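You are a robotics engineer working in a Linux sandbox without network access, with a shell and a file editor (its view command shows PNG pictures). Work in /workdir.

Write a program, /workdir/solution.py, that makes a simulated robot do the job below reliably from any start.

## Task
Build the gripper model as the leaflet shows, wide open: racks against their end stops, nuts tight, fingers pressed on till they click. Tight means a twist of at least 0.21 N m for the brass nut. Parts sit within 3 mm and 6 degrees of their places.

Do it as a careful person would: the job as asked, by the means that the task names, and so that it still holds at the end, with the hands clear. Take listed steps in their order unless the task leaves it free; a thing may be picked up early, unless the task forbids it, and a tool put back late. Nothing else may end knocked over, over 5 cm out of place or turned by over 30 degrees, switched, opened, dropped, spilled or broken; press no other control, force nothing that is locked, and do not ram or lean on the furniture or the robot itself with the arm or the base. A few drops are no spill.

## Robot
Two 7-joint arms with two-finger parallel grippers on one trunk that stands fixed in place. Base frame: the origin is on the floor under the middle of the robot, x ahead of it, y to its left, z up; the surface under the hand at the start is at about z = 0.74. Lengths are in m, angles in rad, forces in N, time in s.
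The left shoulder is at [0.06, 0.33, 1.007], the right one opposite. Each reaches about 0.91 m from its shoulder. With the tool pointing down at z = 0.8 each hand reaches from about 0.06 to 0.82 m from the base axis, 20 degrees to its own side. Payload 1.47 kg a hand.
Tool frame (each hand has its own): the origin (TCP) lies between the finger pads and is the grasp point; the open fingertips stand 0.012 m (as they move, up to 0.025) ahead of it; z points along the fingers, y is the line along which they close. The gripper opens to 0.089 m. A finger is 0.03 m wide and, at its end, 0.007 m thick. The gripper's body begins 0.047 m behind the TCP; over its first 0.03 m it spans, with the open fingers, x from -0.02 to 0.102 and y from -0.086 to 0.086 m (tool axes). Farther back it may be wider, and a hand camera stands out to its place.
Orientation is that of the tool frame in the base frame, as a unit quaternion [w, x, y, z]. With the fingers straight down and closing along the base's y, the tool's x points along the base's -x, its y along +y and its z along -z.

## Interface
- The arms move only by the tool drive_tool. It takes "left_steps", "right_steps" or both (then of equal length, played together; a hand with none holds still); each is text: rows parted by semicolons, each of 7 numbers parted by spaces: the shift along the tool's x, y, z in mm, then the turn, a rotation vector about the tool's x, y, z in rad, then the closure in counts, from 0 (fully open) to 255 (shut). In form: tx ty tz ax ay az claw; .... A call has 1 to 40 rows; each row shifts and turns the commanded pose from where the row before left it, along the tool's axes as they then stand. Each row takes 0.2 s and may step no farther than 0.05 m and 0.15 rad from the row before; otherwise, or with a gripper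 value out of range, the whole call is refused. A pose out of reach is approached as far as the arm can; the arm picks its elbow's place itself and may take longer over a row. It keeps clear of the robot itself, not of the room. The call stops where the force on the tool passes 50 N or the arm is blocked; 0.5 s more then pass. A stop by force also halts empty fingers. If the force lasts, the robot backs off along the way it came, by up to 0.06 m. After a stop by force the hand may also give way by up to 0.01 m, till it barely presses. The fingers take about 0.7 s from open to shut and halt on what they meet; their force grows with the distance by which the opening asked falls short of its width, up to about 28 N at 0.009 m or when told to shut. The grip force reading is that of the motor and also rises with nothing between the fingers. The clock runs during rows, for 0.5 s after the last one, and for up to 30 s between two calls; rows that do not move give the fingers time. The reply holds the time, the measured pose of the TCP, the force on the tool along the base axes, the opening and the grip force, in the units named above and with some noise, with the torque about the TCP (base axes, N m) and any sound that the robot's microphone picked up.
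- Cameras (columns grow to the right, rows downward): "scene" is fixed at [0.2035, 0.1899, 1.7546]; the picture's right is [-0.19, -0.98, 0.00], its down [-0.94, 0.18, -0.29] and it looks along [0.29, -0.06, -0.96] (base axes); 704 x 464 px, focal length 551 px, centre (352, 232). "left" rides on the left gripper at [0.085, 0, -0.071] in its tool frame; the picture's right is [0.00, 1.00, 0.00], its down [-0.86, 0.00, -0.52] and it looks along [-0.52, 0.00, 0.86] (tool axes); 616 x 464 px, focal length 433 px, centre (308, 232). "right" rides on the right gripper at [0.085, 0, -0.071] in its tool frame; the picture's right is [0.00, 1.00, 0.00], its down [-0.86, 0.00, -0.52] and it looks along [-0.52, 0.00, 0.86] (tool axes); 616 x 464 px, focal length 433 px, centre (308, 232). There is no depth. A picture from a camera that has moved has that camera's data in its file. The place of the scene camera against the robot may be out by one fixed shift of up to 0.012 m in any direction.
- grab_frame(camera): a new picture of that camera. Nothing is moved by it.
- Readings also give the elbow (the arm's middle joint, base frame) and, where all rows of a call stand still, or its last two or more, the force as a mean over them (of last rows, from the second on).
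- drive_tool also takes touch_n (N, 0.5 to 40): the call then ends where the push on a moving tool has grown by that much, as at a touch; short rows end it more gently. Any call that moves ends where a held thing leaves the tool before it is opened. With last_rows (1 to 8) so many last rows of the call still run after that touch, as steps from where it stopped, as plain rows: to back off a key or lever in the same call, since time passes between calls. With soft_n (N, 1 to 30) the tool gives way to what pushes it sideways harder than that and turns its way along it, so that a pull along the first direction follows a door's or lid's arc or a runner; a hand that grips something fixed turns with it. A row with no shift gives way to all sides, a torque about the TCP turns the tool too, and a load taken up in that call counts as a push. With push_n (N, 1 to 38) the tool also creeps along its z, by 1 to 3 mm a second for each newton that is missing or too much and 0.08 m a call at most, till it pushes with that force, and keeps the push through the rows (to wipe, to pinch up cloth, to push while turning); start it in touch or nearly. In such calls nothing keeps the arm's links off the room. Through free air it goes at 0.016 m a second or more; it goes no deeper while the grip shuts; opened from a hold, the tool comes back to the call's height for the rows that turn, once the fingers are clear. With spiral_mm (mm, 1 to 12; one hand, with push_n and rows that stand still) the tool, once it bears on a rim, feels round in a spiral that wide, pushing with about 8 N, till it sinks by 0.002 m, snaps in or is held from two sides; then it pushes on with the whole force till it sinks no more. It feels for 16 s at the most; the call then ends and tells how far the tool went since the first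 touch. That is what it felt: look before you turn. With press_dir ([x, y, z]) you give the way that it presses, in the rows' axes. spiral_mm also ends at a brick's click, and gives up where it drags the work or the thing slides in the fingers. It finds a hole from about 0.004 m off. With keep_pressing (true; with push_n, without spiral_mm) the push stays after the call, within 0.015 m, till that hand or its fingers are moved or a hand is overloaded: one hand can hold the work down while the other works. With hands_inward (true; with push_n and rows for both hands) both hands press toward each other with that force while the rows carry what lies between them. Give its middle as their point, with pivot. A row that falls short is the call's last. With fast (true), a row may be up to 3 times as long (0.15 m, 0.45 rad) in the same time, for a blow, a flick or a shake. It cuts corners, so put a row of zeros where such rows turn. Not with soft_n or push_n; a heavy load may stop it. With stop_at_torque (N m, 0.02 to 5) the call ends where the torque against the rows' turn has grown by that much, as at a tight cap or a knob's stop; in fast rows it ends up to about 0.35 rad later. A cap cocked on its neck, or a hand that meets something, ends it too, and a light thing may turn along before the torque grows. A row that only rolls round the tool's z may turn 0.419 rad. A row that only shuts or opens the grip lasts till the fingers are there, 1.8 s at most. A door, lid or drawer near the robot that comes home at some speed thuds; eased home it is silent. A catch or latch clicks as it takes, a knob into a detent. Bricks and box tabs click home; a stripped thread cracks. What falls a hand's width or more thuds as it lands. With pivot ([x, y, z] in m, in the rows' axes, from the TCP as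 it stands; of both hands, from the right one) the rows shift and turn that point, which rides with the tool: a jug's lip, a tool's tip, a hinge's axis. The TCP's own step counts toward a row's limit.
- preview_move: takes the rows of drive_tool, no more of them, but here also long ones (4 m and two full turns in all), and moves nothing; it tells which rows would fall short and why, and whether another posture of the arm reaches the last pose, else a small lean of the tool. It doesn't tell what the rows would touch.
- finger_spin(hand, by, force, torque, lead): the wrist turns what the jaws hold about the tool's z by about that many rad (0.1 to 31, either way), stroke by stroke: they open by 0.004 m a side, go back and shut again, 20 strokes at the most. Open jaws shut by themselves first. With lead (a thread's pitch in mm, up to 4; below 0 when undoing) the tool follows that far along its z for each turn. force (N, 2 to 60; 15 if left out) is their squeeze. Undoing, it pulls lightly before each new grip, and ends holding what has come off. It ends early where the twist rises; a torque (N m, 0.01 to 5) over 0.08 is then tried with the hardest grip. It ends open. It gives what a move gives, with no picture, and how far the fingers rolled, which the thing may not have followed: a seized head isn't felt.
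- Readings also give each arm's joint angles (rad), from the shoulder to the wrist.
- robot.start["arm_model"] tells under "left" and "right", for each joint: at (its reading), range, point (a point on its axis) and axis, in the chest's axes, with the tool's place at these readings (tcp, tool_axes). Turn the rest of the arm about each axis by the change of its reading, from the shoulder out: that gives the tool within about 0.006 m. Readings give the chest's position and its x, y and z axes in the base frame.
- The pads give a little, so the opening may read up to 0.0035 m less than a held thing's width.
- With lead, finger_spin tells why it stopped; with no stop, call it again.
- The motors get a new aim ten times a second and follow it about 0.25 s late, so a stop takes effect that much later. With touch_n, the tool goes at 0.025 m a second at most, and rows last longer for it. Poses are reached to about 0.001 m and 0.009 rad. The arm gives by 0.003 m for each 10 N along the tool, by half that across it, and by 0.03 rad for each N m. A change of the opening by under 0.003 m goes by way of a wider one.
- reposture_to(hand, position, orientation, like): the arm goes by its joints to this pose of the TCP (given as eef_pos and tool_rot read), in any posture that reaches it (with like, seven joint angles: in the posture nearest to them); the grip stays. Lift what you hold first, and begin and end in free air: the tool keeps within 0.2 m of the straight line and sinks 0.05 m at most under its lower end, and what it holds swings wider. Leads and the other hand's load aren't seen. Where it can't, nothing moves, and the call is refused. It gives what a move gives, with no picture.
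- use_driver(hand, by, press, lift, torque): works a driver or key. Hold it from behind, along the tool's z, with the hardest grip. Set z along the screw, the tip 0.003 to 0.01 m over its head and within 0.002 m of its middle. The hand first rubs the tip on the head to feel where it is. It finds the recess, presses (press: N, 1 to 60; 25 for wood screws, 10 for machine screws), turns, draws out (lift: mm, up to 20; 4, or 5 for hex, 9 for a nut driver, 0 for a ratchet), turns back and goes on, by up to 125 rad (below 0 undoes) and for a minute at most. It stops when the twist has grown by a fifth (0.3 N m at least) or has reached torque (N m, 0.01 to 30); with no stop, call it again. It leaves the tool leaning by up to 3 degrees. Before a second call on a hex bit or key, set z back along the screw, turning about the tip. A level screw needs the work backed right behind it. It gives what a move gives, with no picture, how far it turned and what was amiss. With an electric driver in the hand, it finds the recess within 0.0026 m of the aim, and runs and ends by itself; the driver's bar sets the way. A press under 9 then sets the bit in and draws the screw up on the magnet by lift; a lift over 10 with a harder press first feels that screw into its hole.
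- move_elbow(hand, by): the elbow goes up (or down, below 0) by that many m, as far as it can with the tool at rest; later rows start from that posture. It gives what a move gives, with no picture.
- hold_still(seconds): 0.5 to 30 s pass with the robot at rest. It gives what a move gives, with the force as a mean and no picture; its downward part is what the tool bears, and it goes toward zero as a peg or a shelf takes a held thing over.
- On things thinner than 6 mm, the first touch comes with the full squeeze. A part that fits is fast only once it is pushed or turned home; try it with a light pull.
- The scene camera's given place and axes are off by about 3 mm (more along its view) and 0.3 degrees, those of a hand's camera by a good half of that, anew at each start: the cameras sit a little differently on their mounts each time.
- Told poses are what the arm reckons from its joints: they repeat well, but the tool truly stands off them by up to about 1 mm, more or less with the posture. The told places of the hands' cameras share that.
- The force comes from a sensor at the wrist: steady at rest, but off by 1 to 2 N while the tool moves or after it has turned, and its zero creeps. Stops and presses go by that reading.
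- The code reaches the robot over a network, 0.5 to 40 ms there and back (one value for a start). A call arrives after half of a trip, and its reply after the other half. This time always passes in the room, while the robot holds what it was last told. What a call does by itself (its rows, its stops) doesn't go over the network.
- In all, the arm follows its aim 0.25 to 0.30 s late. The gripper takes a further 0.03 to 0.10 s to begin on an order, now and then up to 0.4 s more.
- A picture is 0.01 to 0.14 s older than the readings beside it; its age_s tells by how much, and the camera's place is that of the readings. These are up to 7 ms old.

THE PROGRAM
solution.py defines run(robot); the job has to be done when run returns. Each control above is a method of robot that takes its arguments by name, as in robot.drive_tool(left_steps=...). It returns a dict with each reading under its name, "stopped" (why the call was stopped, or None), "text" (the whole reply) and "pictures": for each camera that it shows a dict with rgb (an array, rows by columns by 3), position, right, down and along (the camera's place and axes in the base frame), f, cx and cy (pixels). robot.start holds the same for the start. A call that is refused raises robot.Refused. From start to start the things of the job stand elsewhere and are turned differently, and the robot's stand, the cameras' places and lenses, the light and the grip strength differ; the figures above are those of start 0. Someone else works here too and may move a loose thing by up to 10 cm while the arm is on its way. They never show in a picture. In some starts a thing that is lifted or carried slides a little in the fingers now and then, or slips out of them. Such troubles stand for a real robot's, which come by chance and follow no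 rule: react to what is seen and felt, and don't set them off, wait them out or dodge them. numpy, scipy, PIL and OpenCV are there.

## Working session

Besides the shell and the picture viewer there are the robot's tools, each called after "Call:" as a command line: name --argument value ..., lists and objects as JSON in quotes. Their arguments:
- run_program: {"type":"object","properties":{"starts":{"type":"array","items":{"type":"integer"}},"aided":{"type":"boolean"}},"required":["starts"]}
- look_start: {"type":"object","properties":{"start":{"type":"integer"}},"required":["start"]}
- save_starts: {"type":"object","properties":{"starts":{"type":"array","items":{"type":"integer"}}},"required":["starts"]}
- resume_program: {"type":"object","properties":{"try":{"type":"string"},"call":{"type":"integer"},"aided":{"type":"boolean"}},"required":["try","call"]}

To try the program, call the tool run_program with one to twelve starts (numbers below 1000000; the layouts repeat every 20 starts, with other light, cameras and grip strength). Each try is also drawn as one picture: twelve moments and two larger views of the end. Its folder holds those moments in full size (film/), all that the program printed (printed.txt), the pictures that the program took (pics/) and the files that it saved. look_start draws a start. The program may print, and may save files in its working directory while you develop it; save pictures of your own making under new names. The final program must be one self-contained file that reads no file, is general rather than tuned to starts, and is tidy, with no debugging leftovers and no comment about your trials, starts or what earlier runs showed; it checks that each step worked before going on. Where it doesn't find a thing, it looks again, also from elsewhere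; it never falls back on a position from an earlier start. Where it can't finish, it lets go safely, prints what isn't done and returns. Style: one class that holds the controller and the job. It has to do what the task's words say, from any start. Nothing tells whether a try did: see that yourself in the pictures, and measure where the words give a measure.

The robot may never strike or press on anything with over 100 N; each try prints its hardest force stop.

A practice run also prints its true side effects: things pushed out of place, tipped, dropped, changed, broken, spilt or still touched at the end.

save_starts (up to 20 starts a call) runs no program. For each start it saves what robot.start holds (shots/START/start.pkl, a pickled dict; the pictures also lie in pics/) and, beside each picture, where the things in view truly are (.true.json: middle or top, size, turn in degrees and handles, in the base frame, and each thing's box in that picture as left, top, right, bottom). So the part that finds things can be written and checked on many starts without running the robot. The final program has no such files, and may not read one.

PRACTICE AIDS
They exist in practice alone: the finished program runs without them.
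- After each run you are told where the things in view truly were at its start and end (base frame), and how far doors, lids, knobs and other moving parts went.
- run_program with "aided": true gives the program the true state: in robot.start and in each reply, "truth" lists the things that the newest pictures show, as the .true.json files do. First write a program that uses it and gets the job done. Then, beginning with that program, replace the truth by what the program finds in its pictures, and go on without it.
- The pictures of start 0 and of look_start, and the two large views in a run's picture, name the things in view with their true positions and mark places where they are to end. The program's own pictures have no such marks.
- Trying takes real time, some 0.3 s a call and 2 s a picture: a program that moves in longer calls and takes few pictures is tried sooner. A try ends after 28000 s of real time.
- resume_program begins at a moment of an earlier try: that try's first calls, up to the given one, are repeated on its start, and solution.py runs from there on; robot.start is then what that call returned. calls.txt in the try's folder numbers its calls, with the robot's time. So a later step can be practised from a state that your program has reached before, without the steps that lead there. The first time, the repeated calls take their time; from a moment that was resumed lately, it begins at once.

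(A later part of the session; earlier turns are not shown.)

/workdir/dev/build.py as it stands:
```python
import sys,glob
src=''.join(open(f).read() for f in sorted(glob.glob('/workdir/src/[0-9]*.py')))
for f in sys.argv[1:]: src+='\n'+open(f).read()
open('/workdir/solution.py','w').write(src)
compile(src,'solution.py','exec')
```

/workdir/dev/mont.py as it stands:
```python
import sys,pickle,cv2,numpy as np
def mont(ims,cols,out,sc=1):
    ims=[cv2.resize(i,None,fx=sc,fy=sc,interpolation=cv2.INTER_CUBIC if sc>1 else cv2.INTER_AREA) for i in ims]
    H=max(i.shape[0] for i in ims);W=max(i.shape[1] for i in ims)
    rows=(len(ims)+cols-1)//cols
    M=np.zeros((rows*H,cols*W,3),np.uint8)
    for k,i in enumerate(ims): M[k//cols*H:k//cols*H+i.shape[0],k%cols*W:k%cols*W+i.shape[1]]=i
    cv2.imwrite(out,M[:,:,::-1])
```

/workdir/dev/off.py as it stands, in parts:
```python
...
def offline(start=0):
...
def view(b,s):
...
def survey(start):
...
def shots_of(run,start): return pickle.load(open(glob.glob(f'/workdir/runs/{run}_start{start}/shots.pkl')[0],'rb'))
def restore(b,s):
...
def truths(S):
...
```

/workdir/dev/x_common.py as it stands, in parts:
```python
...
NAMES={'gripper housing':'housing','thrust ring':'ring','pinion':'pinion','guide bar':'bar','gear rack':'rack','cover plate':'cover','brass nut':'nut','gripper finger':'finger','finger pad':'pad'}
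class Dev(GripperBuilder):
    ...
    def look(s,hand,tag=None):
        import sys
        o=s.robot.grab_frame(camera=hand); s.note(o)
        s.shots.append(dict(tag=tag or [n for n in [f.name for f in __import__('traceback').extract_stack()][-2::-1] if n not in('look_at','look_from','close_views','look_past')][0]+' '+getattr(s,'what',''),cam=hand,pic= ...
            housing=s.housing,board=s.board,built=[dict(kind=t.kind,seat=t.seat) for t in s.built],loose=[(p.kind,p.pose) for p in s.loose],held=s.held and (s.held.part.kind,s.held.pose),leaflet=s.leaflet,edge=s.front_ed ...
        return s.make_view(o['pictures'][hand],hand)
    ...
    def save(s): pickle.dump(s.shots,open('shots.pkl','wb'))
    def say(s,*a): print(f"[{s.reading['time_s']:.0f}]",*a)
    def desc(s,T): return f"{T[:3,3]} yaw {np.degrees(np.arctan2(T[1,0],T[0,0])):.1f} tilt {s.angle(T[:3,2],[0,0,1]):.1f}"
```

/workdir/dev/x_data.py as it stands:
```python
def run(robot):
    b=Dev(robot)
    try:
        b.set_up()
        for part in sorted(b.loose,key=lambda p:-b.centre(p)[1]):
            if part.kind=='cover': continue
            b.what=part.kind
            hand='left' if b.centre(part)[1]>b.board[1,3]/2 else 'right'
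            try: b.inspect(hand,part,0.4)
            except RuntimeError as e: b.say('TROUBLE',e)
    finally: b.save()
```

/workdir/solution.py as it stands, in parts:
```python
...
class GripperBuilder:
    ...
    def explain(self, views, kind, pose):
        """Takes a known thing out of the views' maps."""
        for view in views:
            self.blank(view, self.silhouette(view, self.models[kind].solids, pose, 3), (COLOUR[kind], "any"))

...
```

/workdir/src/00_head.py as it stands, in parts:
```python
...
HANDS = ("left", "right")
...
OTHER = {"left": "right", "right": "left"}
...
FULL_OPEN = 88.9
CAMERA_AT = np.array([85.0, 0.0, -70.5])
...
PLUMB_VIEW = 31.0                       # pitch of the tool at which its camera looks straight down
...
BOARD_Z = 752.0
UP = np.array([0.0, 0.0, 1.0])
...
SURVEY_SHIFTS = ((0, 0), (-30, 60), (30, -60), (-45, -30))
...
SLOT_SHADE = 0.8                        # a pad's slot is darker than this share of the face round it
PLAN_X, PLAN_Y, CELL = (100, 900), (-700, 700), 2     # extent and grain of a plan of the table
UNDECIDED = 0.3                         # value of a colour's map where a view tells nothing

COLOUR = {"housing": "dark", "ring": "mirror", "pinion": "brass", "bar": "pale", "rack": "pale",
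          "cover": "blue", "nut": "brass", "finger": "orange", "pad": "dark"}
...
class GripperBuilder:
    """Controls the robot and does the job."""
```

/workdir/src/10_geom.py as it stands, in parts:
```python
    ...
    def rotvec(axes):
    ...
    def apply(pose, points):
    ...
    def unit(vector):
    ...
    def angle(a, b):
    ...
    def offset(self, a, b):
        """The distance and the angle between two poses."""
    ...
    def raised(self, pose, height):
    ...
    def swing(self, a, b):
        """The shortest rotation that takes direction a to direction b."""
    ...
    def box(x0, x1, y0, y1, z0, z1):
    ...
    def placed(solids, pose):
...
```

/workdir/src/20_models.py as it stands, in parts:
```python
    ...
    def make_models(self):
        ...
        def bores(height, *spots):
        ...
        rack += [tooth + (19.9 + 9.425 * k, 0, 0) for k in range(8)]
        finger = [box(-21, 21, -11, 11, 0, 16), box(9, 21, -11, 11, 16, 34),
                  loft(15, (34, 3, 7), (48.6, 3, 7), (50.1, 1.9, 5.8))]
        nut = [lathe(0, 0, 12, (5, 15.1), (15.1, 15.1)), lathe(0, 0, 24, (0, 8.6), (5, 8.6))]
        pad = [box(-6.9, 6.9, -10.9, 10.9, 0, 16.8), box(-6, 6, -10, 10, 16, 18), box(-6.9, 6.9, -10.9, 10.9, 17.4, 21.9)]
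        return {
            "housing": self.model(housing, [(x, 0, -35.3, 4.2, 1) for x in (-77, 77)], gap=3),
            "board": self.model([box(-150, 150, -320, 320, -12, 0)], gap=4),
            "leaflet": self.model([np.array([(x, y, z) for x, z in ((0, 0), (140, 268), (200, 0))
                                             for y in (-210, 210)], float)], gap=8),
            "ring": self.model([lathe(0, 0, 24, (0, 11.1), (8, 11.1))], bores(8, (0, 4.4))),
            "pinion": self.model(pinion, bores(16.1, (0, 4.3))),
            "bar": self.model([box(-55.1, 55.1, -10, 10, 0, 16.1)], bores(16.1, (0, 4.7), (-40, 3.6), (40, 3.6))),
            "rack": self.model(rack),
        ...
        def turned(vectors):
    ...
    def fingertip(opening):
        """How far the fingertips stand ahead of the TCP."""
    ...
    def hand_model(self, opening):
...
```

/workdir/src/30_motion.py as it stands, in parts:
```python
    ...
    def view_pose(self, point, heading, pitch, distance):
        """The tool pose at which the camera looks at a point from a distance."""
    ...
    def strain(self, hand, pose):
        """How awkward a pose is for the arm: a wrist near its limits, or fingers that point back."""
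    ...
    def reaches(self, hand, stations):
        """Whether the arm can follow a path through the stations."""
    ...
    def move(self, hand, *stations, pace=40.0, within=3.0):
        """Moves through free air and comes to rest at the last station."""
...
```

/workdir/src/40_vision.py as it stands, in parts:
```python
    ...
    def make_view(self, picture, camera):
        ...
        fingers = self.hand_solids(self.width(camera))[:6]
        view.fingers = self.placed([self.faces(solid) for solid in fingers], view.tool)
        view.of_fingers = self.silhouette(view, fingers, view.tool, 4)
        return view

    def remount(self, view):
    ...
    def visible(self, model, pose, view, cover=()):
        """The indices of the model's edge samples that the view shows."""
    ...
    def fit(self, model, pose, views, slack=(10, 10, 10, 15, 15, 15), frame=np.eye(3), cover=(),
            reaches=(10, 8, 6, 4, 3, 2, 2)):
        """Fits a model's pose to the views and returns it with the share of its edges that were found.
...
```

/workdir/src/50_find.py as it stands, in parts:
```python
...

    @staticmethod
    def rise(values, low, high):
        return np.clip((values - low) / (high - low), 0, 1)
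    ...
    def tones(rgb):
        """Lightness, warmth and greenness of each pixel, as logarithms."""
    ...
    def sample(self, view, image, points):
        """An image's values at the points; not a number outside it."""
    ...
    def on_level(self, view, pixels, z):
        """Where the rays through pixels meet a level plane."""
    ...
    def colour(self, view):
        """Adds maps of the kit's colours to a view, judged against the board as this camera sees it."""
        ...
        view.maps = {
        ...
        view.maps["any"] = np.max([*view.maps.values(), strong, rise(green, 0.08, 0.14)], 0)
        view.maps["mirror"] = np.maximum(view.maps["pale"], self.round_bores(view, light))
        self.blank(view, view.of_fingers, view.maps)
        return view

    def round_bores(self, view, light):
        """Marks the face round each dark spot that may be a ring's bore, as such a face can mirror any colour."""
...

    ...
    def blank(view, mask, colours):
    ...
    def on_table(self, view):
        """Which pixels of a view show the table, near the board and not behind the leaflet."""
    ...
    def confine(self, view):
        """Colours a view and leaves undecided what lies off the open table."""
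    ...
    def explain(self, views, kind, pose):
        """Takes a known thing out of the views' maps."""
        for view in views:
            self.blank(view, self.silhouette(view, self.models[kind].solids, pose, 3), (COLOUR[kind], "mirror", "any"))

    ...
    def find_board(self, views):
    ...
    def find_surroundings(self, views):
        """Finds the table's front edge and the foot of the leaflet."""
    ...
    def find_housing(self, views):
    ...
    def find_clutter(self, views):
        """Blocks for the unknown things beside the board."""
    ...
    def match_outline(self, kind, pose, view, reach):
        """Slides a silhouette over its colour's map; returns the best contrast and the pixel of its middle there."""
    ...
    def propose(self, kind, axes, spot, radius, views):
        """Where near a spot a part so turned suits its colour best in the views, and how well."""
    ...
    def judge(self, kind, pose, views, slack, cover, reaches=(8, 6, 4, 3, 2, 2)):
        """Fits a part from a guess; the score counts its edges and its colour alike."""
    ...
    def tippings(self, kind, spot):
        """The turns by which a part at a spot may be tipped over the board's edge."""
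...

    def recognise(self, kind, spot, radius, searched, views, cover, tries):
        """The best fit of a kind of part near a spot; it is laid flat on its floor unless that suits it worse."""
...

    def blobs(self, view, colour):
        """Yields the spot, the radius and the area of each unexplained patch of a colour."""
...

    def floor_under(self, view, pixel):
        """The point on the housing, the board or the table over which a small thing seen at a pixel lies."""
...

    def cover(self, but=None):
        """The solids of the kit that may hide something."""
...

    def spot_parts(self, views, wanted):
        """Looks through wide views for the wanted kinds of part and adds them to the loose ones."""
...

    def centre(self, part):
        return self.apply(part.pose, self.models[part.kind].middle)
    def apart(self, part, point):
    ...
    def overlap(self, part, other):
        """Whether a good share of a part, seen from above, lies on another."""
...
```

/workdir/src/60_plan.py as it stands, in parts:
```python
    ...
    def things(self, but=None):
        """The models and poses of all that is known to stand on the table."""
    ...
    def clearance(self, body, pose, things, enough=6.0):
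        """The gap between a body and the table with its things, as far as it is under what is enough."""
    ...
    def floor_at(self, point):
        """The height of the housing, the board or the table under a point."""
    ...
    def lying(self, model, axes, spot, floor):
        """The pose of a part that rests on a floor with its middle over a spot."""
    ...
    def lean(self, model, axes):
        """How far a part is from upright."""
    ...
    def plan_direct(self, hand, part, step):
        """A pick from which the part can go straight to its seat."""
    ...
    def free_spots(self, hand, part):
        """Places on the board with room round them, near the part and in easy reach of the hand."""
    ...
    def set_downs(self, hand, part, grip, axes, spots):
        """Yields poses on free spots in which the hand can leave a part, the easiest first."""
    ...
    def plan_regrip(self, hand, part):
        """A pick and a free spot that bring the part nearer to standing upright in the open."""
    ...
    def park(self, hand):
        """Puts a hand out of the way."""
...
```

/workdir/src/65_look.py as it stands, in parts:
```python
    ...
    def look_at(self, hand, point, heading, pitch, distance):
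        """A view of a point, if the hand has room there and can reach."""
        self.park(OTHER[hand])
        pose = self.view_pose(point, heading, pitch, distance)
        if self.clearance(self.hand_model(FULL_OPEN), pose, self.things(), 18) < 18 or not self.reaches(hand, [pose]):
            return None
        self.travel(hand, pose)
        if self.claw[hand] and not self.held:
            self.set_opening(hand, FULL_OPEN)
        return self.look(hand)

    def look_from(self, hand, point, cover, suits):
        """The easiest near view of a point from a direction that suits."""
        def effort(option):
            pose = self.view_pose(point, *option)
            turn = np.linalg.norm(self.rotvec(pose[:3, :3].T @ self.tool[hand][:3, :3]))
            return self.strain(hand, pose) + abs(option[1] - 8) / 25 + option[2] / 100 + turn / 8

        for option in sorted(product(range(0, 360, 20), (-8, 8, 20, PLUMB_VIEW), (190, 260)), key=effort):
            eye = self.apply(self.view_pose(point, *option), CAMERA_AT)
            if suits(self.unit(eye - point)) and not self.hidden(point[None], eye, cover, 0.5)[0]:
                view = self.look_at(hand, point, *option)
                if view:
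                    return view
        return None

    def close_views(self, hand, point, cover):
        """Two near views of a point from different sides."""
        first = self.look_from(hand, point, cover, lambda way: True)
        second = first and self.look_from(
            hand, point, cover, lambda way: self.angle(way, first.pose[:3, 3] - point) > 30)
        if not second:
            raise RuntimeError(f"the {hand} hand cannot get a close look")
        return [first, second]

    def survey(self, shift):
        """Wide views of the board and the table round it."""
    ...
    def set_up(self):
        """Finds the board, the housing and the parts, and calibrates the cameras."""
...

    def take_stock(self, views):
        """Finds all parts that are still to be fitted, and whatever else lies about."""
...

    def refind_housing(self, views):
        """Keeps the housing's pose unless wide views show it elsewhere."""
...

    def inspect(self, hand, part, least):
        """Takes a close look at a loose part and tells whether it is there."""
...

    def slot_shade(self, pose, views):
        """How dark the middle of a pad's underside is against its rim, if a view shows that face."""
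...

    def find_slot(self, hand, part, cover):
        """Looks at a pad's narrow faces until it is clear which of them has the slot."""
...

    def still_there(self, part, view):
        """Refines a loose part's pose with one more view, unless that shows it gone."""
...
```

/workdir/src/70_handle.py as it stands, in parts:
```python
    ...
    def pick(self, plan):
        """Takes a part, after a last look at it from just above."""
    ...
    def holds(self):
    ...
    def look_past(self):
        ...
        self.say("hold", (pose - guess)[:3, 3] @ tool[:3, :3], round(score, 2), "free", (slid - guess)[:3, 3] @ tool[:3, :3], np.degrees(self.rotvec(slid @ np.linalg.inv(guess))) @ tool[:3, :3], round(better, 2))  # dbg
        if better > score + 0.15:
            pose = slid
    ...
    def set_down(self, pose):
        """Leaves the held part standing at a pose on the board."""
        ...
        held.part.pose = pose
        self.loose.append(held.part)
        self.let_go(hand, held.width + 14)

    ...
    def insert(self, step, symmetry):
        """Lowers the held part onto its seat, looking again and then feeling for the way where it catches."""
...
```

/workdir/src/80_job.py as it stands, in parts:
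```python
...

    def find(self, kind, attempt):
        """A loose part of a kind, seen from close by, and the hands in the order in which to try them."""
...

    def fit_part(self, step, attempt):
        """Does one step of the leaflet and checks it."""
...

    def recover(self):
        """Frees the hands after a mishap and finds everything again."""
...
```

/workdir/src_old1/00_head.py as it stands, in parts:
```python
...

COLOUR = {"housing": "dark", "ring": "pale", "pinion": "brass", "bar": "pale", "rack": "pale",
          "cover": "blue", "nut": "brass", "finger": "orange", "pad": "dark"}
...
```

View /workdir/v/a.png

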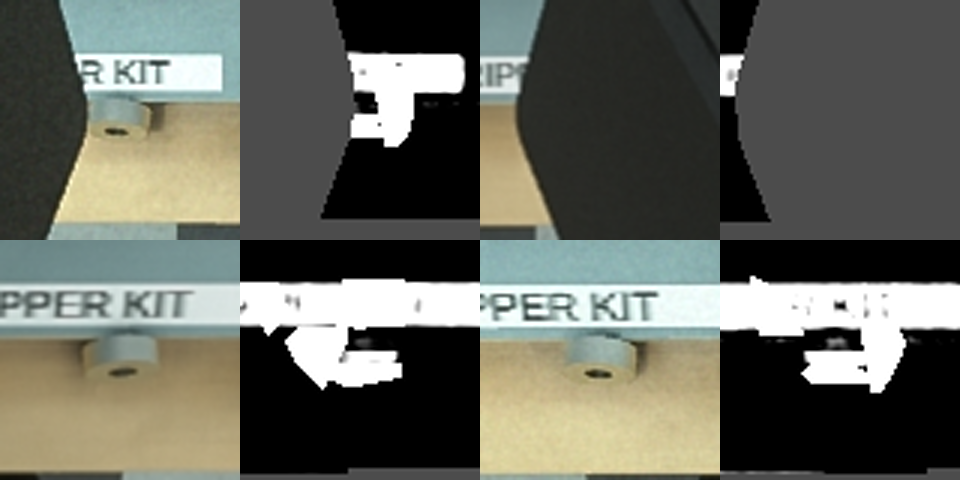

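```bash
cd /workdir && python3 - <<'E'
p='src/50_find.py'; s=open(p).read()
old=s[s.index('    def round_bores('):s.index('    @staticmethod\n    def blank(')]
s=s.replace(old,'').replace('''        view.maps["mirror"] = np.maximum(view.maps["pale"], self.round_bores(view, light))\n''','').replace('(COLOUR[kind], "mirror", "any")','(COLOUR[kind], "any")')
s=s.replace('''    def floor_under(self''','''    def bores(self, view):
        """The pixels of the dark spots in a view that are of the size of a ring's bore."""
        size = 9 * view.focal / np.linalg.norm(self.on_level(view, view.centre, BOARD_Z) - view.pose[:3, 3])
        kernel = np.ones((int(1.3 * size) | 1,) * 2, np.uint8)
        sunk = cv2.morphologyEx(self.tones(view.rgb)[..., 0], cv2.MORPH_BLACKHAT, kernel) > 0.4
        _, _, stats, middles = cv2.connectedComponentsWithStats((sunk & self.on_table(view)).astype(np.uint8))
        return middles[(stats[:, 4] > 0.15 * size ** 2) & (stats[:, 2:4].max(1) < 1.4 * size)]

    def floor_under(self''')
open(p,'w').write(s)
p='src/00_head.py'; s=open(p).read()
s=s.replace('"ring": "mirror"','"ring": "pale"')
open(p,'w').write(s)
E
cd dev && cat > e4.py <<'E'
from off import *
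import time
b=offline()
def load(st):
    b.board_tone={}; b.loose=[]; b.leaflet=None; b.say=lambda *a:None
    if st>=40:
        S=shots_of('015',st); T=truths(S); mount,H=pickle.load(open(f'/tmp/cal{st}.pkl','rb')); restore(b,S[20]); b.housing=H; b.loose=[]
        return [b.confine(view(b,dict(s,mount=mount[s['cam']].copy()))) for s in S[:10]],T
    D=survey(st); b.mount={h:np.zeros(6) for h in HANDS}; V=[view(b,s) for s in D['shots']]
    b.board=b.find_board([v for v,s in zip(V,D['shots']) if s['tag']=='first'])
    for v in V: b.colour(v)
    b.find_surroundings(V)
    for v in V: b.confine(v)
    b.housing=b.find_housing(V); return V,D['things']
if __name__=='__main__':
  for st in map(int,sys.argv[1:]):
    V,T=load(st); t0=time.time(); m=b.models['ring']; R=[]; cover=b.cover()
    c=np.array([t for t in T if t['name']=='thrust ring'][0]['centre'])*1000
    for v in V:
        for px in b.bores(v):
            spot=b.floor_under(v,px)
            for turn in [np.eye(3)]+b.tippings('ring',spot):
                pose=b.lying(m,turn,spot,spot[2]); top=b.apply(pose,8*UP); pose[:3,3]+=b.on_level(v,px,top[2])-top
                seeing=[w for w in V if len(b.visible(m,pose,w,cover))>12]
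                if v not in seeing if False else not seeing: continue
                pose,e=b.fit(m,pose,seeing,(4,4,4,8,8,.1),cover=cover,reaches=(5,4,3,2,2))
                col=np.mean(sorted(b.match_outline('ring',pose,w,1)[0] for w in seeing)[-2:])
                near=min(T,key=lambda t:np.linalg.norm(np.array(t['centre'])*1000-pose[:3,3]))
                R.append((round(float(e),2),round(float(col),2),len(seeing),round(np.linalg.norm(b.apply(pose,4*UP)-c)),round(b.lean(m,pose)),near['name']))
    R.sort(reverse=True); print(st,len(R),f'{time.time()-t0:.0f}s','true',[r[:5] for r in R if r[3]<6][:2],'false',[r for r in R if r[3]>=6][:4],flush=True)
E
timeout 500 python3 e4.py 44 28 22 41 & timeout 500 python3 e4.py 24 35 38 58; wait
```

```text
24 210 4s true [(0.34, 0.31, 3, 4, 56), (0.33, 0.28, 3, 5, 53)] false [(0.37, 0.0, 3, 346, 15, 'pinion'), (0.37, 0.0, 3, 344, 17, 'pinion'), (0.36, 0.0, 3, 341, 29, 'pinion'), (0.36, 0.0, 3, 341, 29, 'pinion')]
44 304 7s true [(0.48, 0.24, 3, 2, 55), (0.48, 0.24, 3, 2, 55)] false [(0.59, 0.13, 2, 25, 70, 'thrust ring'), (0.39, 0.0, 3, 342, 26, 'pinion'), (0.37, 0.58, 2, 29, 58, 'thrust ring'), (0.37, 0.0, 3, 348, 6, 'pinion')]
35 307 6s true [(0.72, 0.8, 3, 3, 4), (0.72, 0.8, 3, 3, 3)] false [(0.38, 0.0, 2, 520, 70, 'finger pad'), (0.36, 0.0, 3, 706, 6, 'pinion'), (0.35, 0.55, 4, 429, 56, 'gripper housing'), (0.34, 0.52, 5, 389, 58, 'gripper housing')]
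28 299 5s true [(0.35, 0.32, 4, 2, 54), (0.35, 0.32, 4, 2, 54)] false [(0.4, 0.0, 4, 215, 4, 'pinion'), (0.38, 0.34, 3, 407, 6, 'guide bar'), (0.38, 0.13, 3, 21, 71, 'thrust ring'), (0.37, 0.35, 3, 407, 6, 'guide bar')]
38 225 4s true [(0.8, 0.52, 3, 2, 4), (0.8, 0.52, 3, 2, 4)] false [(0.34, 0.0, 2, 99, 7, 'brass nut'), (0.33, 0.0, 3, 387, 63, 'finger pad'), (0.33, -0.0, 3, 122, 10, 'pinion'), (0.32, 0.0, 3, 123, 44, 'pinion')]
22 285 5s true [(0.63, 0.44, 3, 4, 4), (0.62, 0.45, 3, 5, 8)] false [(0.44, 0.6, 3, 57, 60, 'thrust ring'), (0.37, 0.0, 3, 420, 7, 'pinion'), (0.36, 0.58, 4, 83, 58, 'thrust ring'), (0.36, 0.34, 3, 430, 4, 'guide bar')]
58 326 8s true [(0.82, 0.46, 4, 1, 2), (0.82, 0.46, 4, 1, 2)] false [(0.33, 0.16, 3, 379, 64, 'red plug'), (0.33, 0.0, 3, 97, 4, 'brass nut'), (0.32, 0.0, 5, 124, 64, 'pinion'), (0.32, 0.0, 5, 122, 19, 'pinion')]
41 402 9s true [(0.66, 0.86, 4, 2, 4), (0.66, 0.86, 4, 2, 4)] false [(0.37, 0.58, 3, 314, 54, 'finger pad'), (0.35, 0.27, 4, 341, 66, 'finger pad'), (0.34, 0.0, 3, 576, 42, 'pinion'), (0.33, 0.43, 3, 269, 32, 'finger pad')]
```

```bash
cd /workdir/dev && cat > e5.py <<'E'
from e4 import *
ims=[]
for st in (44,41,58,59,40):
    V,T=load(st)
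    pts=b.apply(b.board,np.dstack([*np.meshgrid(np.arange(-160,-110,.5),np.arange(-90,90,.5),indexing='ij'),np.zeros((100,360))]))
    L=np.nanmedian([b.sample(v,np.where(v.of_fingers,np.nan,v.maps['pale']).astype(np.float32),pts) for v in V],0)
    m=L>.6; xs=np.nonzero(m.mean(1)>.4)[0]; ys=np.nonzero(m[xs].mean(0)>.4)[0]
    print(st,-160+xs[[0,-1]]/2,-90+ys[[0,-1]]/2)
E
python3 e5.py 2>&1 | grep -v Warn
```

```text
  m=L>.6; xs=np.nonzero(m.mean(1)>.4)[0]; ys=np.nonzero(m[xs].mean(0)>.4)[0]
  ret = um.true_divide(
44 [-144. -131.] [-60.   60.5]
41 [-145.5 -132. ] [-58.5  59.5]
Traceback (most recent call last):
  File "/workdir/dev/e5.py", line 8, in <module>
    print(st,-160+xs[[0,-1]]/2,-90+ys[[0,-1]]/2)
                  ~~^^^^^^^^
IndexError: index 0 is out of bounds for axis 0 with size 0
```

```bash
cd /workdir/dev && cat > e5.py <<'E'
from e4 import *
import warnings; warnings.simplefilter('ignore')
ims=[]
for st in (58,59,40,22,23,25,26,27):
    V,T=load(st)
    pts=b.apply(b.board,np.dstack([*np.meshgrid(np.arange(220,-220,-1.5),np.arange(400,-400,-1.5),indexing='ij'),np.zeros((294,534))]))
    L=np.nanmedian([b.sample(v,np.where(v.of_fingers[...,None],np.nan,v.rgb).astype(np.float32),pts) for v in V],0)
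    ims.append(np.nan_to_num(L).astype(np.uint8))
mont(ims,2,'/workdir/v/a.png')
E
python3 e5.py
```

```text
(no output)
```

View /workdir/v/a.png

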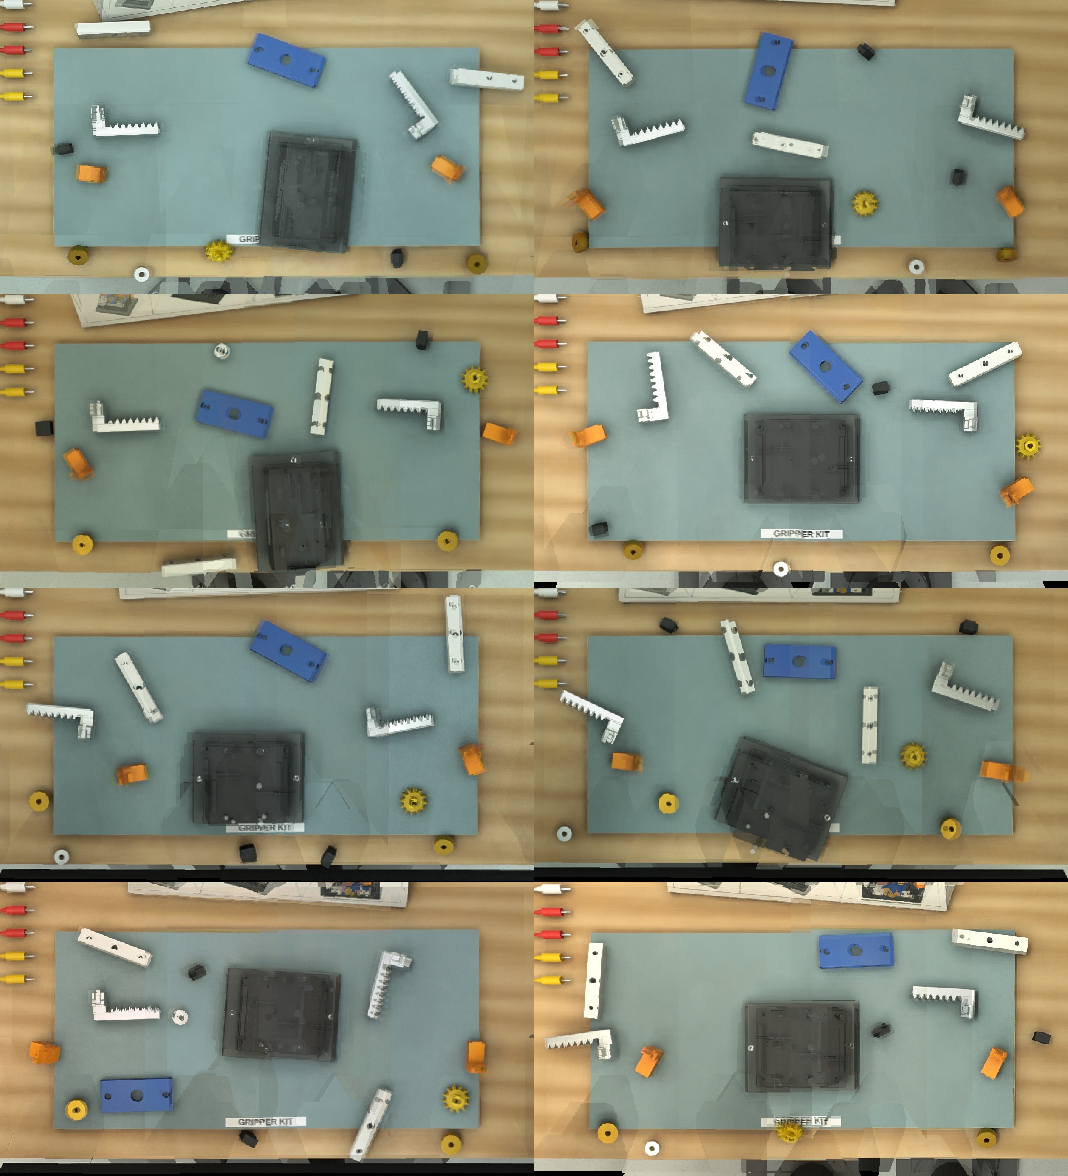

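```bash
cd /workdir && python3 - <<'E'
def sub(p,old,new):
    s=open(p).read(); assert s.count(old)==1,(p,old,s.count(old)); open(p,'w').write(s.replace(old,new))
def between(p,a,b,new):
    s=open(p).read(); i=s.index(a); j=s.index(b,i) if b else len(s); open(p,'w').write(s[:i]+new+s[j:])
sub('src/00_head.py','COLOUR = {"housing": "dark", "ring"','COLOUR = {"housing": "dark", "label": "pale", "ring"')
sub('src/00_head.py','UNDECIDED = 0.3 ','SURE = 0.62                             # a part with this score in wide views needs no close look\nUNDECIDED = 0.3 ')
sub('src/20_models.py','''            "leaflet": self''','''            "label": self.model([box(-144, -132, -60, 60, 0, 0.3)], gap=8),
            "leaflet": self''')
p='src/50_find.py'
between(p,'    def recognise(','    def blobs(','''    def recognise(self, kind, spot, radius, searched, views, cover, tries, guesses=()):
        """The best fit of a kind of part near a spot, from its outline in the searched views and from guesses."""
        model, best = self.models[kind], self.best_fit(kind, guesses, views, cover)
        for turns in ([np.eye(3)], self.tippings(kind, spot)):
            options = [max((self.propose(kind, turn @ axes, spot, radius, searched) for axes in rest),
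                           key=lambda option: option[0]) for turn in turns for rest in model.attitudes]
            poses = [pose for _, pose in sorted(options, key=lambda option: -option[0])[:tries]]
            best = max(best, self.best_fit(kind, poses, views, cover), key=lambda part: part.score)
            if best.score > (0.6 if model.size > 60 else 0.9):
                break
        return self.settle(best, cover) if best.score else best

    def best_fit(self, kind, guesses, views, cover):
        parts = [Record(score=0)]
        for pose in guesses:
            seeing = [view for view in views if len(self.visible(self.models[kind], pose, view)) > 12]
            if seeing:
                parts.append(self.judge(kind, pose, seeing, (8, 8, 6, 8, 8, 10), cover))
        return max(parts, key=lambda part: part.score)

    def settle(self, part, cover):
        """The part laid flat on its floor, unless that suits the views worse."""
        model, axes = self.models[part.kind], part.pose[:3, :3]
        axes = self.swing(max((axes @ rest[2] for rest in model.rests), key=lambda up: up[2]), UP) @ axes
        floor = self.floor_at(self.apply(part.pose, model.weight_at))
        flat = self.judge(part.kind, self.lying(model, axes, self.centre(part), floor), part.views,
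                          (4, 4, 0.3, 0.05, 0.05, 5), cover, (6, 4, 3, 2, 2))
        outline = self.apply(part.pose, model.middle + 1.15 * (model.corners - model.middle))
        propped = len({self.floor_at(corner) for corner in outline}) > 1
        return flat if flat.score > part.score - (0.05 if propped else 0.2) else part

''')
between(p,'    def bores(','    def floor_under(','''    def bores(self, view):
        """The pixels of the unexplained dark spots that are of the size of a ring's bore."""
        size = 9 * view.focal / np.linalg.norm(self.on_level(view, view.centre, BOARD_Z) - view.pose[:3, 3])
        kernel = np.ones((int(1.3 * size) | 1,) * 2, np.uint8)
        sunk = cv2.morphologyEx(self.tones(view.rgb)[..., 0], cv2.MORPH_BLACKHAT, kernel) > 0.4
        _, _, stats, middles = cv2.connectedComponentsWithStats(np.uint8(sunk & (view.maps["any"] != UNDECIDED)))
        return middles[(stats[:, 4] > 0.15 * size ** 2) & (stats[:, 2:4].max(1) < 1.4 * size)]

''')
between(p,'    def spot_parts(','    def centre(','''    def by_colour(self, kind, views, cover):
        """Things in wide views that have the colour and roughly the size of a kind of part, fitted as such."""
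        _, width, length = np.sort(self.models[kind].high - self.models[kind].low)
        parts = []
        for view in views:
            for spot, radius, area in self.blobs(view, COLOUR[kind]):
                tried = [part.score for part in parts if self.apart(part, spot) < 10]
                if 0.22 < area / (width * length) < 6 and len(tried) < 2 and max(tried, default=0) < 0.65:
                    part = self.recognise(kind, spot, min(max(radius - width / 2, 0) + 10, 70), [view], views, cover, 2)
                    parts += [part] * bool(part.score)
        return parts

    def by_bore(self, views, cover):
        """Rings fitted round dark spots, for a ring can mirror what is round it and show no colour of its own."""
        parts = []
        for view in views:
            for pixel in self.bores(view):
                spot = self.floor_under(view, pixel)
                guesses = [self.lying(self.models["ring"], axes, spot, spot[2])
                           for axes in [np.eye(3)] + self.tippings("ring", spot)]
                faces = [self.apply(pose, 8 * UP) for pose in guesses]
                guesses = [self.pose(self.on_level(view, pixel, face[2]) - face) @ pose for pose, face in zip(guesses, faces)]
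                parts.append(self.best_fit("ring", guesses, views, cover))
        return [part for part in parts if part.score]

    def candidates(self, kinds, views, thorough):
        """What may be parts of these kinds in wide views, the likeliest first."""
        cover = self.cover()
        parts = [part for kind in dict.fromkeys(kinds) for part in self.by_colour(kind, views, cover)]
        if thorough and "ring" in kinds:
            parts += self.by_bore(views, cover)
        for part in parts:
            part.score += 0.12 * (part.kind == "pinion")
            if any(self.overlap(part, decoy) for decoy in self.decoys if decoy.kind == part.kind):
                part.score /= 2
        return sorted(parts, key=lambda part: -part.score)

''')
p='src/40_vision.py'
sub(p,'''        view.fingers = self.placed([self.faces(solid) for solid in fingers], view.tool)
        view.of_fingers''','''        view.fingers = self.placed([self.faces(solid) for solid in fingers], view.tool)
        if self.held and self.held.hand == camera:
            fingers += [self.apply(np.linalg.inv(self.held.pose), solid) for solid in self.models[self.held.part.kind].solids]
        view.of_fingers''')
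p='src/65_look.py'
between(p,'    def look_from(','    def survey(','''    def look_from(self, hand, point, cover, suits):
        """The easiest near view of a point from a direction that suits, with the other hand if this one has none."""
        def effort(option):
            pose = self.view_pose(point, *option[1:])
            turn = np.linalg.norm(self.rotvec(pose[:3, :3].T @ self.tool[option[0]][:3, :3]))
            hidden = self.hidden(point[None], self.apply(pose, CAMERA_AT), cover, 0.5)[0]
            return self.strain(option[0], pose) + abs(option[2] - 8) / 25 + option[3] / 100 + turn / 8 \\
                + 20 * (option[0] != hand) + 50 * hidden

        options = [option for option in product(HANDS, range(0, 360, 20), (-8, 8, 20, PLUMB_VIEW), (190, 260))
                   if suits(self.unit(self.apply(self.view_pose(point, *option[1:]), CAMERA_AT) - point))]
        views = (self.look_at(option[0], point, *option[1:]) for option in sorted(options, key=effort))
        return next(filter(None, views), None)

    def close_views(self, hand, point, cover):
        """Two near views of a point from different sides, or as many as can be had."""
        first = self.look_from(hand, point, cover, lambda way: True)
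        second = first and self.look_from(
            hand, point, cover, lambda way: self.angle(way, first.pose[:3, 3] - point) > 30)
        return [self.colour(view) for view in (first, second) if view]

''')
sub(p,'''        self.park(OTHER[hand])
        pose = self.view_pose(point, heading, pitch, distance)
        if self.clearance(self.hand_model(FULL_OPEN), pose, self.things(), 18) < 18 or not self.reaches(hand, [pose]):
            return None
''','''        pose = self.view_pose(point, heading, pitch, distance)
        if self.clearance(self.hand_model(FULL_OPEN), pose, self.things(), 18) < 18:
            return None
        self.park(OTHER[hand])
        if not self.reaches(hand, [pose]):
            return None
''')
sub(p,'''        if self.claw[hand] and not self.held:''','''        if self.claw[hand] and not (self.held and self.held.hand == hand):''')
between(p,'    def take_stock(','    def refind_housing(','''    def explain_built(self, views):
        self.explain(views, "label", self.board)
        self.explain(views, "housing", self.housing)
        for step in self.built:
            self.explain(views, step.kind, self.housing @ step.seat)

    def take_stock(self, views, least=0.45):
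        """Finds the parts that are still to be fitted, with a close look at doubtful ones, and what else lies about."""
        wanted = [step.kind for step in self.to_do[bool(self.held):]]
        self.loose, refuted = [], []
        self.explain_built(views)
        for doubtful in (False, True):
            self.clutter = self.find_clutter(views) if doubtful else []
            for part in self.candidates(wanted, views, doubtful):
                same = [other for other in refuted if other.kind == part.kind]
                if part.kind not in wanted or part.score < (0.15 if doubtful else SURE) or len(same) == 5 \\
                        or any(self.overlap(part, other) for other in self.loose + same):
                    continue
                if part.score < SURE and not self.inspect(self.hands_for(part)[0], part, least):
                    refuted.append(part)
                    continue
                wanted.remove(part.kind)
                self.loose.append(part)
                self.explain(views, part.kind, part.pose)
        self.clutter = self.find_clutter(views)
        self.decoys += refuted
        self.say("stock", [(p.kind, round(float(p.score), 2)) for p in self.loose], "missing", wanted)  # dbg

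    def search_again(self, least=0.45):
        """Looks over the whole table anew, each time from a little elsewhere."""
        self.searches += 1
        views = [self.confine(view) for view in self.survey(SURVEY_SHIFTS[self.searches % len(SURVEY_SHIFTS)])]
        self.refind_housing(views)
        self.take_stock(views, least)

''')
between(p,'    def inspect(','    def slot_shade(','''    def hands_for(self, part):
        return HANDS if self.centre(part)[1] > self.board[1, 3] / 2 else HANDS[::-1]

    def inspect(self, hand, part, least):
        """Takes a close look at a loose part and tells whether it is there."""
        self.what = part.kind  # dbg
        middle, cover = self.centre(part), self.cover(but=part)
        views = self.close_views(hand, middle, cover)
        self.explain_built(views)
        spot = np.r_[middle[:2], self.floor_at(middle)]
        found = self.recognise(part.kind, spot, 20, views, views, cover, 8, [part.pose])
        self.say("inspect", hand, part.kind, round(part.score, 2), round(found.score, 2), found.score and self.desc(found.pose))  # dbg
        if found.score < least or any(self.overlap(found, other) for other in self.loose if other is not part):
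            return False
        vars(part).update(vars(found))
        return True

''')
between(p,'    def find_slot(','    def still_there(','''    def find_slot(self, hand, part):
        """Looks at a pad's narrow faces, turns its pose to suit, and tells whether it is clear where the slot is."""
        middle, cover = self.pose(self.models["pad"].middle), self.cover(but=part)
        options = [part.pose @ middle @ self.turned(x=90 * k) @ np.linalg.inv(middle) for k in range(4)]
        options.sort(key=lambda pose: pose[2, 2] > 0.5)
        for pose in [None] + options:
            if pose is not None and pose[2, 2] < 0.5 and self.slot_shade(pose, part.views) is None:
                view = self.look_from(hand, pose[:3, 3], cover, lambda way: self.angle(way, -pose[:3, 2]) < 60)
                part.views += [view] * bool(view)
            shades = [self.slot_shade(option, part.views) or SLOT_SHADE for option in options]
            clear = min(shades) < 0.7 * SLOT_SHADE or sorted(shades)[1] > SLOT_SHADE
            if clear:
                break
        self.say("slot", np.round(shades, 2), len(part.views), clear, [round(o[2, 2], 1) for o in options])  # dbg
        part.pose = options[np.argmin(shades)]
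        return clear

''')
p='src/80_job.py'
between(p,'    def find(','    def fit_part(','''    def find(self, kind):
        """A loose part of a kind, seen from close by."""
        for least in (0.45, 0.42, 0.38, 0.34, 0.34):
            for part in [part for part in self.loose if part.kind == kind][:1]:
                if self.inspect(self.hands_for(part)[0], part, least - 0.03):
                    return part
                self.decoys.append(part)
            self.search_again(least)
        raise LookupError(f"no {kind} was found")

    def take_for(self, step, attempt):
        """Picks up a part so that it can go to its seat, after setting it down otherwise where that is needed."""
        for _ in range(5):
            part = self.find(step.kind)
            hands = self.hands_for(part)[::-1 if attempt % 3 == 2 else 1]
            known = part.kind != "pad" or self.find_slot(hands[0], part)
            for direct, hand in product((True, False)[not known:], hands):
                self.park(OTHER[hand])
                plan = self.plan_direct(hand, part, step) if direct else self.plan_regrip(hand, part)
                if plan:
                    break
            else:
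                break
            self.say("direct" if direct else "regrip", hand, self.apply(plan.grip.pose, [0, 0, self.fingertip(plan.grip.width)]), plan.grip.width, plan.play, "lean", round(self.angle(plan.tool[:3, 2], -UP)), "to", self.desc(plan.goal))  # dbg
            self.pick(plan)
            if direct:
                return np.linalg.inv(self.housing @ step.seat) @ plan.goal
            self.set_down(plan.goal)
        raise RuntimeError(f"there is no good grip on the {step.kind}")

''')
between(p,'    def recover(',None,'''    def withdraw(self):
        """Takes the hands up and out of whatever they have met."""
        if self.held and not self.holds():
            self.held = None
        for hand in HANDS:
            tool = self.tool[hand]
            if self.held and self.held.hand == hand:
                self.move(hand, self.raised(tool, 45), pace=8)
            elif tool[2, 3] < 900:
                self.move(hand, tool @ self.pose((0, 0, -45)), pace=8)

    def put_away(self):
        """Sets the held part down on a free spot of the board."""
        held, model = self.held, self.models[self.held.part.kind]
        self.park(OTHER[held.hand])
        for rest in sorted(model.rests, key=lambda rest: (rest @ held.pose[:3, 2])[2])[:2]:
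            for pose in self.set_downs(held.hand, held.part, held, rest, self.free_spots(held.hand, held.part)):
                if self.reaches(held.hand, [self.raised(pose @ held.pose, 70), pose @ held.pose]):
                    return self.set_down(pose)
        raise RuntimeError(f"there is no room to set the {held.part.kind} down")

    def build(self):
        self.set_up()
        while self.to_do:
            for attempt in range(6):
                try:
                    if attempt:
                        self.withdraw()
                        self.search_again()
                    if self.held:
                        self.put_away()
                    self.fit_part(self.to_do[0], attempt)
                    break
                except (RuntimeError, self.robot.Refused) as trouble:
                    print(f"Trying again: {trouble}.")
            else:
                raise LookupError(f"the {self.to_do[0].kind} could not be fitted")
            self.built.append(self.to_do.pop(0))

    def run(self):
        """Does the job, or as much of it as can be done, and leaves the hands empty and clear."""
        try:
            self.build()
            print("The gripper model is built.")
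        except (LookupError, RuntimeError, self.robot.Refused) as trouble:
            print(f"Stopped: {trouble}. Not fitted: {', '.join(step.kind for step in self.to_do)}.")
        try:
            self.withdraw()
            if self.held:
                self.put_away()
            for hand in HANDS:
                self.park(hand)
        except (RuntimeError, self.robot.Refused) as trouble:
            print(f"The hands could not be cleared: {trouble}.")
''')
sub('src/70_handle.py','''        self.loose.append(held.part)
''','''        self.loose.insert(0, held.part)
''')
sub('src/70_handle.py','''        if better > score + 0.15:''','''        if better > score + 0.15 and max(self.offset(slid, pose)) > 3:''')
sub('src/60_plan.py','''        return [(self.models[kind], pose) for kind, pose in things if pose is not None] \\''','''        return [(self.models[kind], pose) for kind, pose in things if pose is not None] \\''')
open('src/90_run.py','w').write('''

def run(robot):
    GripperBuilder(robot).run()
''')
open('dev/x_full.py','w').write('''def run(robot):
    b=Dev(robot)
    try: b.run()
    finally: b.save()
''')
E
cat > dev/e6.py <<'E'
from e4 import *
for st in map(int,sys.argv[1:]):
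    V,T=load(st); t0=time.time(); log=[]; b.decoys=[]; b.built=[]
    def err(p):
        ts=[t for t in T if NAMES.get(t['name'])==p.kind]
        return min(np.linalg.norm(np.array(t['centre'])*1000-b.centre(p)) for t in ts)
    def insp(hand,part,least):
        log.append((part.kind,round(float(part.score),2),round(err(part)))); return err(part)<18
    b.inspect=insp; b.take_stock(V)
    print(st,f'{time.time()-t0:.0f}s',len(b.loose),'looked',log,'bad',[(p.kind,round(float(p.score),2),round(err(p))) for p in b.loose if err(p)>7],flush=True)
E
cd dev; timeout 560 python3 e6.py 44 28 22 41 20 21 23 25 26 27 29 & timeout 560 python3 e6.py 24 35 38 58 30 31 32 33 34 36 37 39; wait
```

```text
24 22s 13 looked [('pad', 0.55, 2), ('ring', 0.43, 570), ('ring', 0.4, 545), ('ring', 0.34, 5)] bad []
44 32s 13 looked [('pad', 0.6, 1), ('ring', 0.45, 545), ('ring', 0.44, 568), ('ring', 0.4, 441), ('ring', 0.33, 2)] bad [('pinion', 0.78, 8)]
35 25s 13 looked [('rack', 0.61, 3)] bad [('nut', 0.7, 7)]
28 30s 13 looked [('pad', 0.61, 1), ('pad', 0.6, 1), ('nut', 0.58, 3)] bad [('ring', 0.66, 543)]
38 17s 13 looked [] bad []
22 23s 13 looked [] bad [('ring', 0.67, 533)]
58 24s 13 looked [] bad []
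30 25s 13 looked [('nut', 0.53, 1)] bad []
41 40s 13 looked [('bar', 0.62, 12), ('nut', 0.58, 1)] bad [('bar', 0.62, 12)]
31 25s 13 looked [('pad', 0.62, 3), ('nut', 0.58, 2)] bad []
20 20s 13 looked [('pad', 0.62, 3), ('bar', 0.51, 3)] bad []
32 18s 13 looked [('nut', 0.6, 1)] bad []
21 21s 13 looked [('nut', 0.58, 3)] bad []
33 26s 13 looked [('pad', 0.6, 4)] bad []
23 19s 13 looked [('pad', 0.51, 2), ('pad', 0.49, 7)] bad [('pad', 0.49, 7)]
34 24s 13 looked [('bar', 0.57, 7), ('nut', 0.54, 4), ('pad', 0.52, 6)] bad []
25 24s 13 looked [('pad', 0.61, 1), ('pad', 0.6, 2)] bad []
36 20s 13 looked [('pad', 0.62, 2)] bad []
26 25s 13 looked [('pad', 0.58, 3)] bad []
37 19s 13 looked [('pad', 0.6, 2), ('pad', 0.52, 1), ('nut', 0.51, 1)] bad [('nut', 0.77, 8)]
27 33s 13 looked [('cover', 0.61, 1), ('pad', 0.61, 1)] bad [('nut', 0.81, 18)]
39 24s 13 looked [('nut', 0.59, 2), ('nut', 0.54, 2)] bad []
29 21s 13 looked [('pad', 0.57, 1)] bad []
```

```bash
cd /workdir && python3 - <<'E'
def sub(p,old,new):
    s=open(p).read(); assert s.count(old)==1,(p,old,s.count(old)); open(p,'w').write(s.replace(old,new))
p='src/65_look.py'
sub(p,'''            for part in self.candidates(wanted, views, doubtful):''','''            for part in self.candidates([kind for kind in wanted if doubtful or kind != "ring"], views):''')
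sub(p,"len(same) == 5","len(same) == 7")
sub(p,"if part.score < SURE and not self.inspect(","if doubtful and not self.inspect(")
p='src/50_find.py'
sub(p,"def candidates(self, kinds, views, thorough):","def candidates(self, kinds, views):")
sub(p,'if thorough and "ring" in kinds:','if "ring" in kinds:')
E
cat > dev/ed.py <<'E'
def sub(p,old,new):
    p='/workdir/src/'+p; s=open(p).read(); assert s.count(old)==1,(p,old,s.count(old)); open(p,'w').write(s.replace(old,new))
def between(p,a,b,new):
    p='/workdir/src/'+p; s=open(p).read(); i=s.index(a); j=s.index(b,i) if b else len(s); open(p,'w').write(s[:i]+new+s[j:])
E
sed -i "s/\[n for n in \[f.name for f in __import__('traceback').extract_stack()\]\[-2::-1\] if n not in('look_at','look_from','close_views','look_past')\]/[n for n in [f.name for f in __import__('traceback').extract_stack()][-2::-1] if n not in('look_at','look_from','close_views','look_past','<genexpr>','<listcomp>')]/" dev/x_common.py
python3 dev/build.py dev/x_common.py dev/x_full.py; grep -c "def run" solution.py
```

```text
3
```

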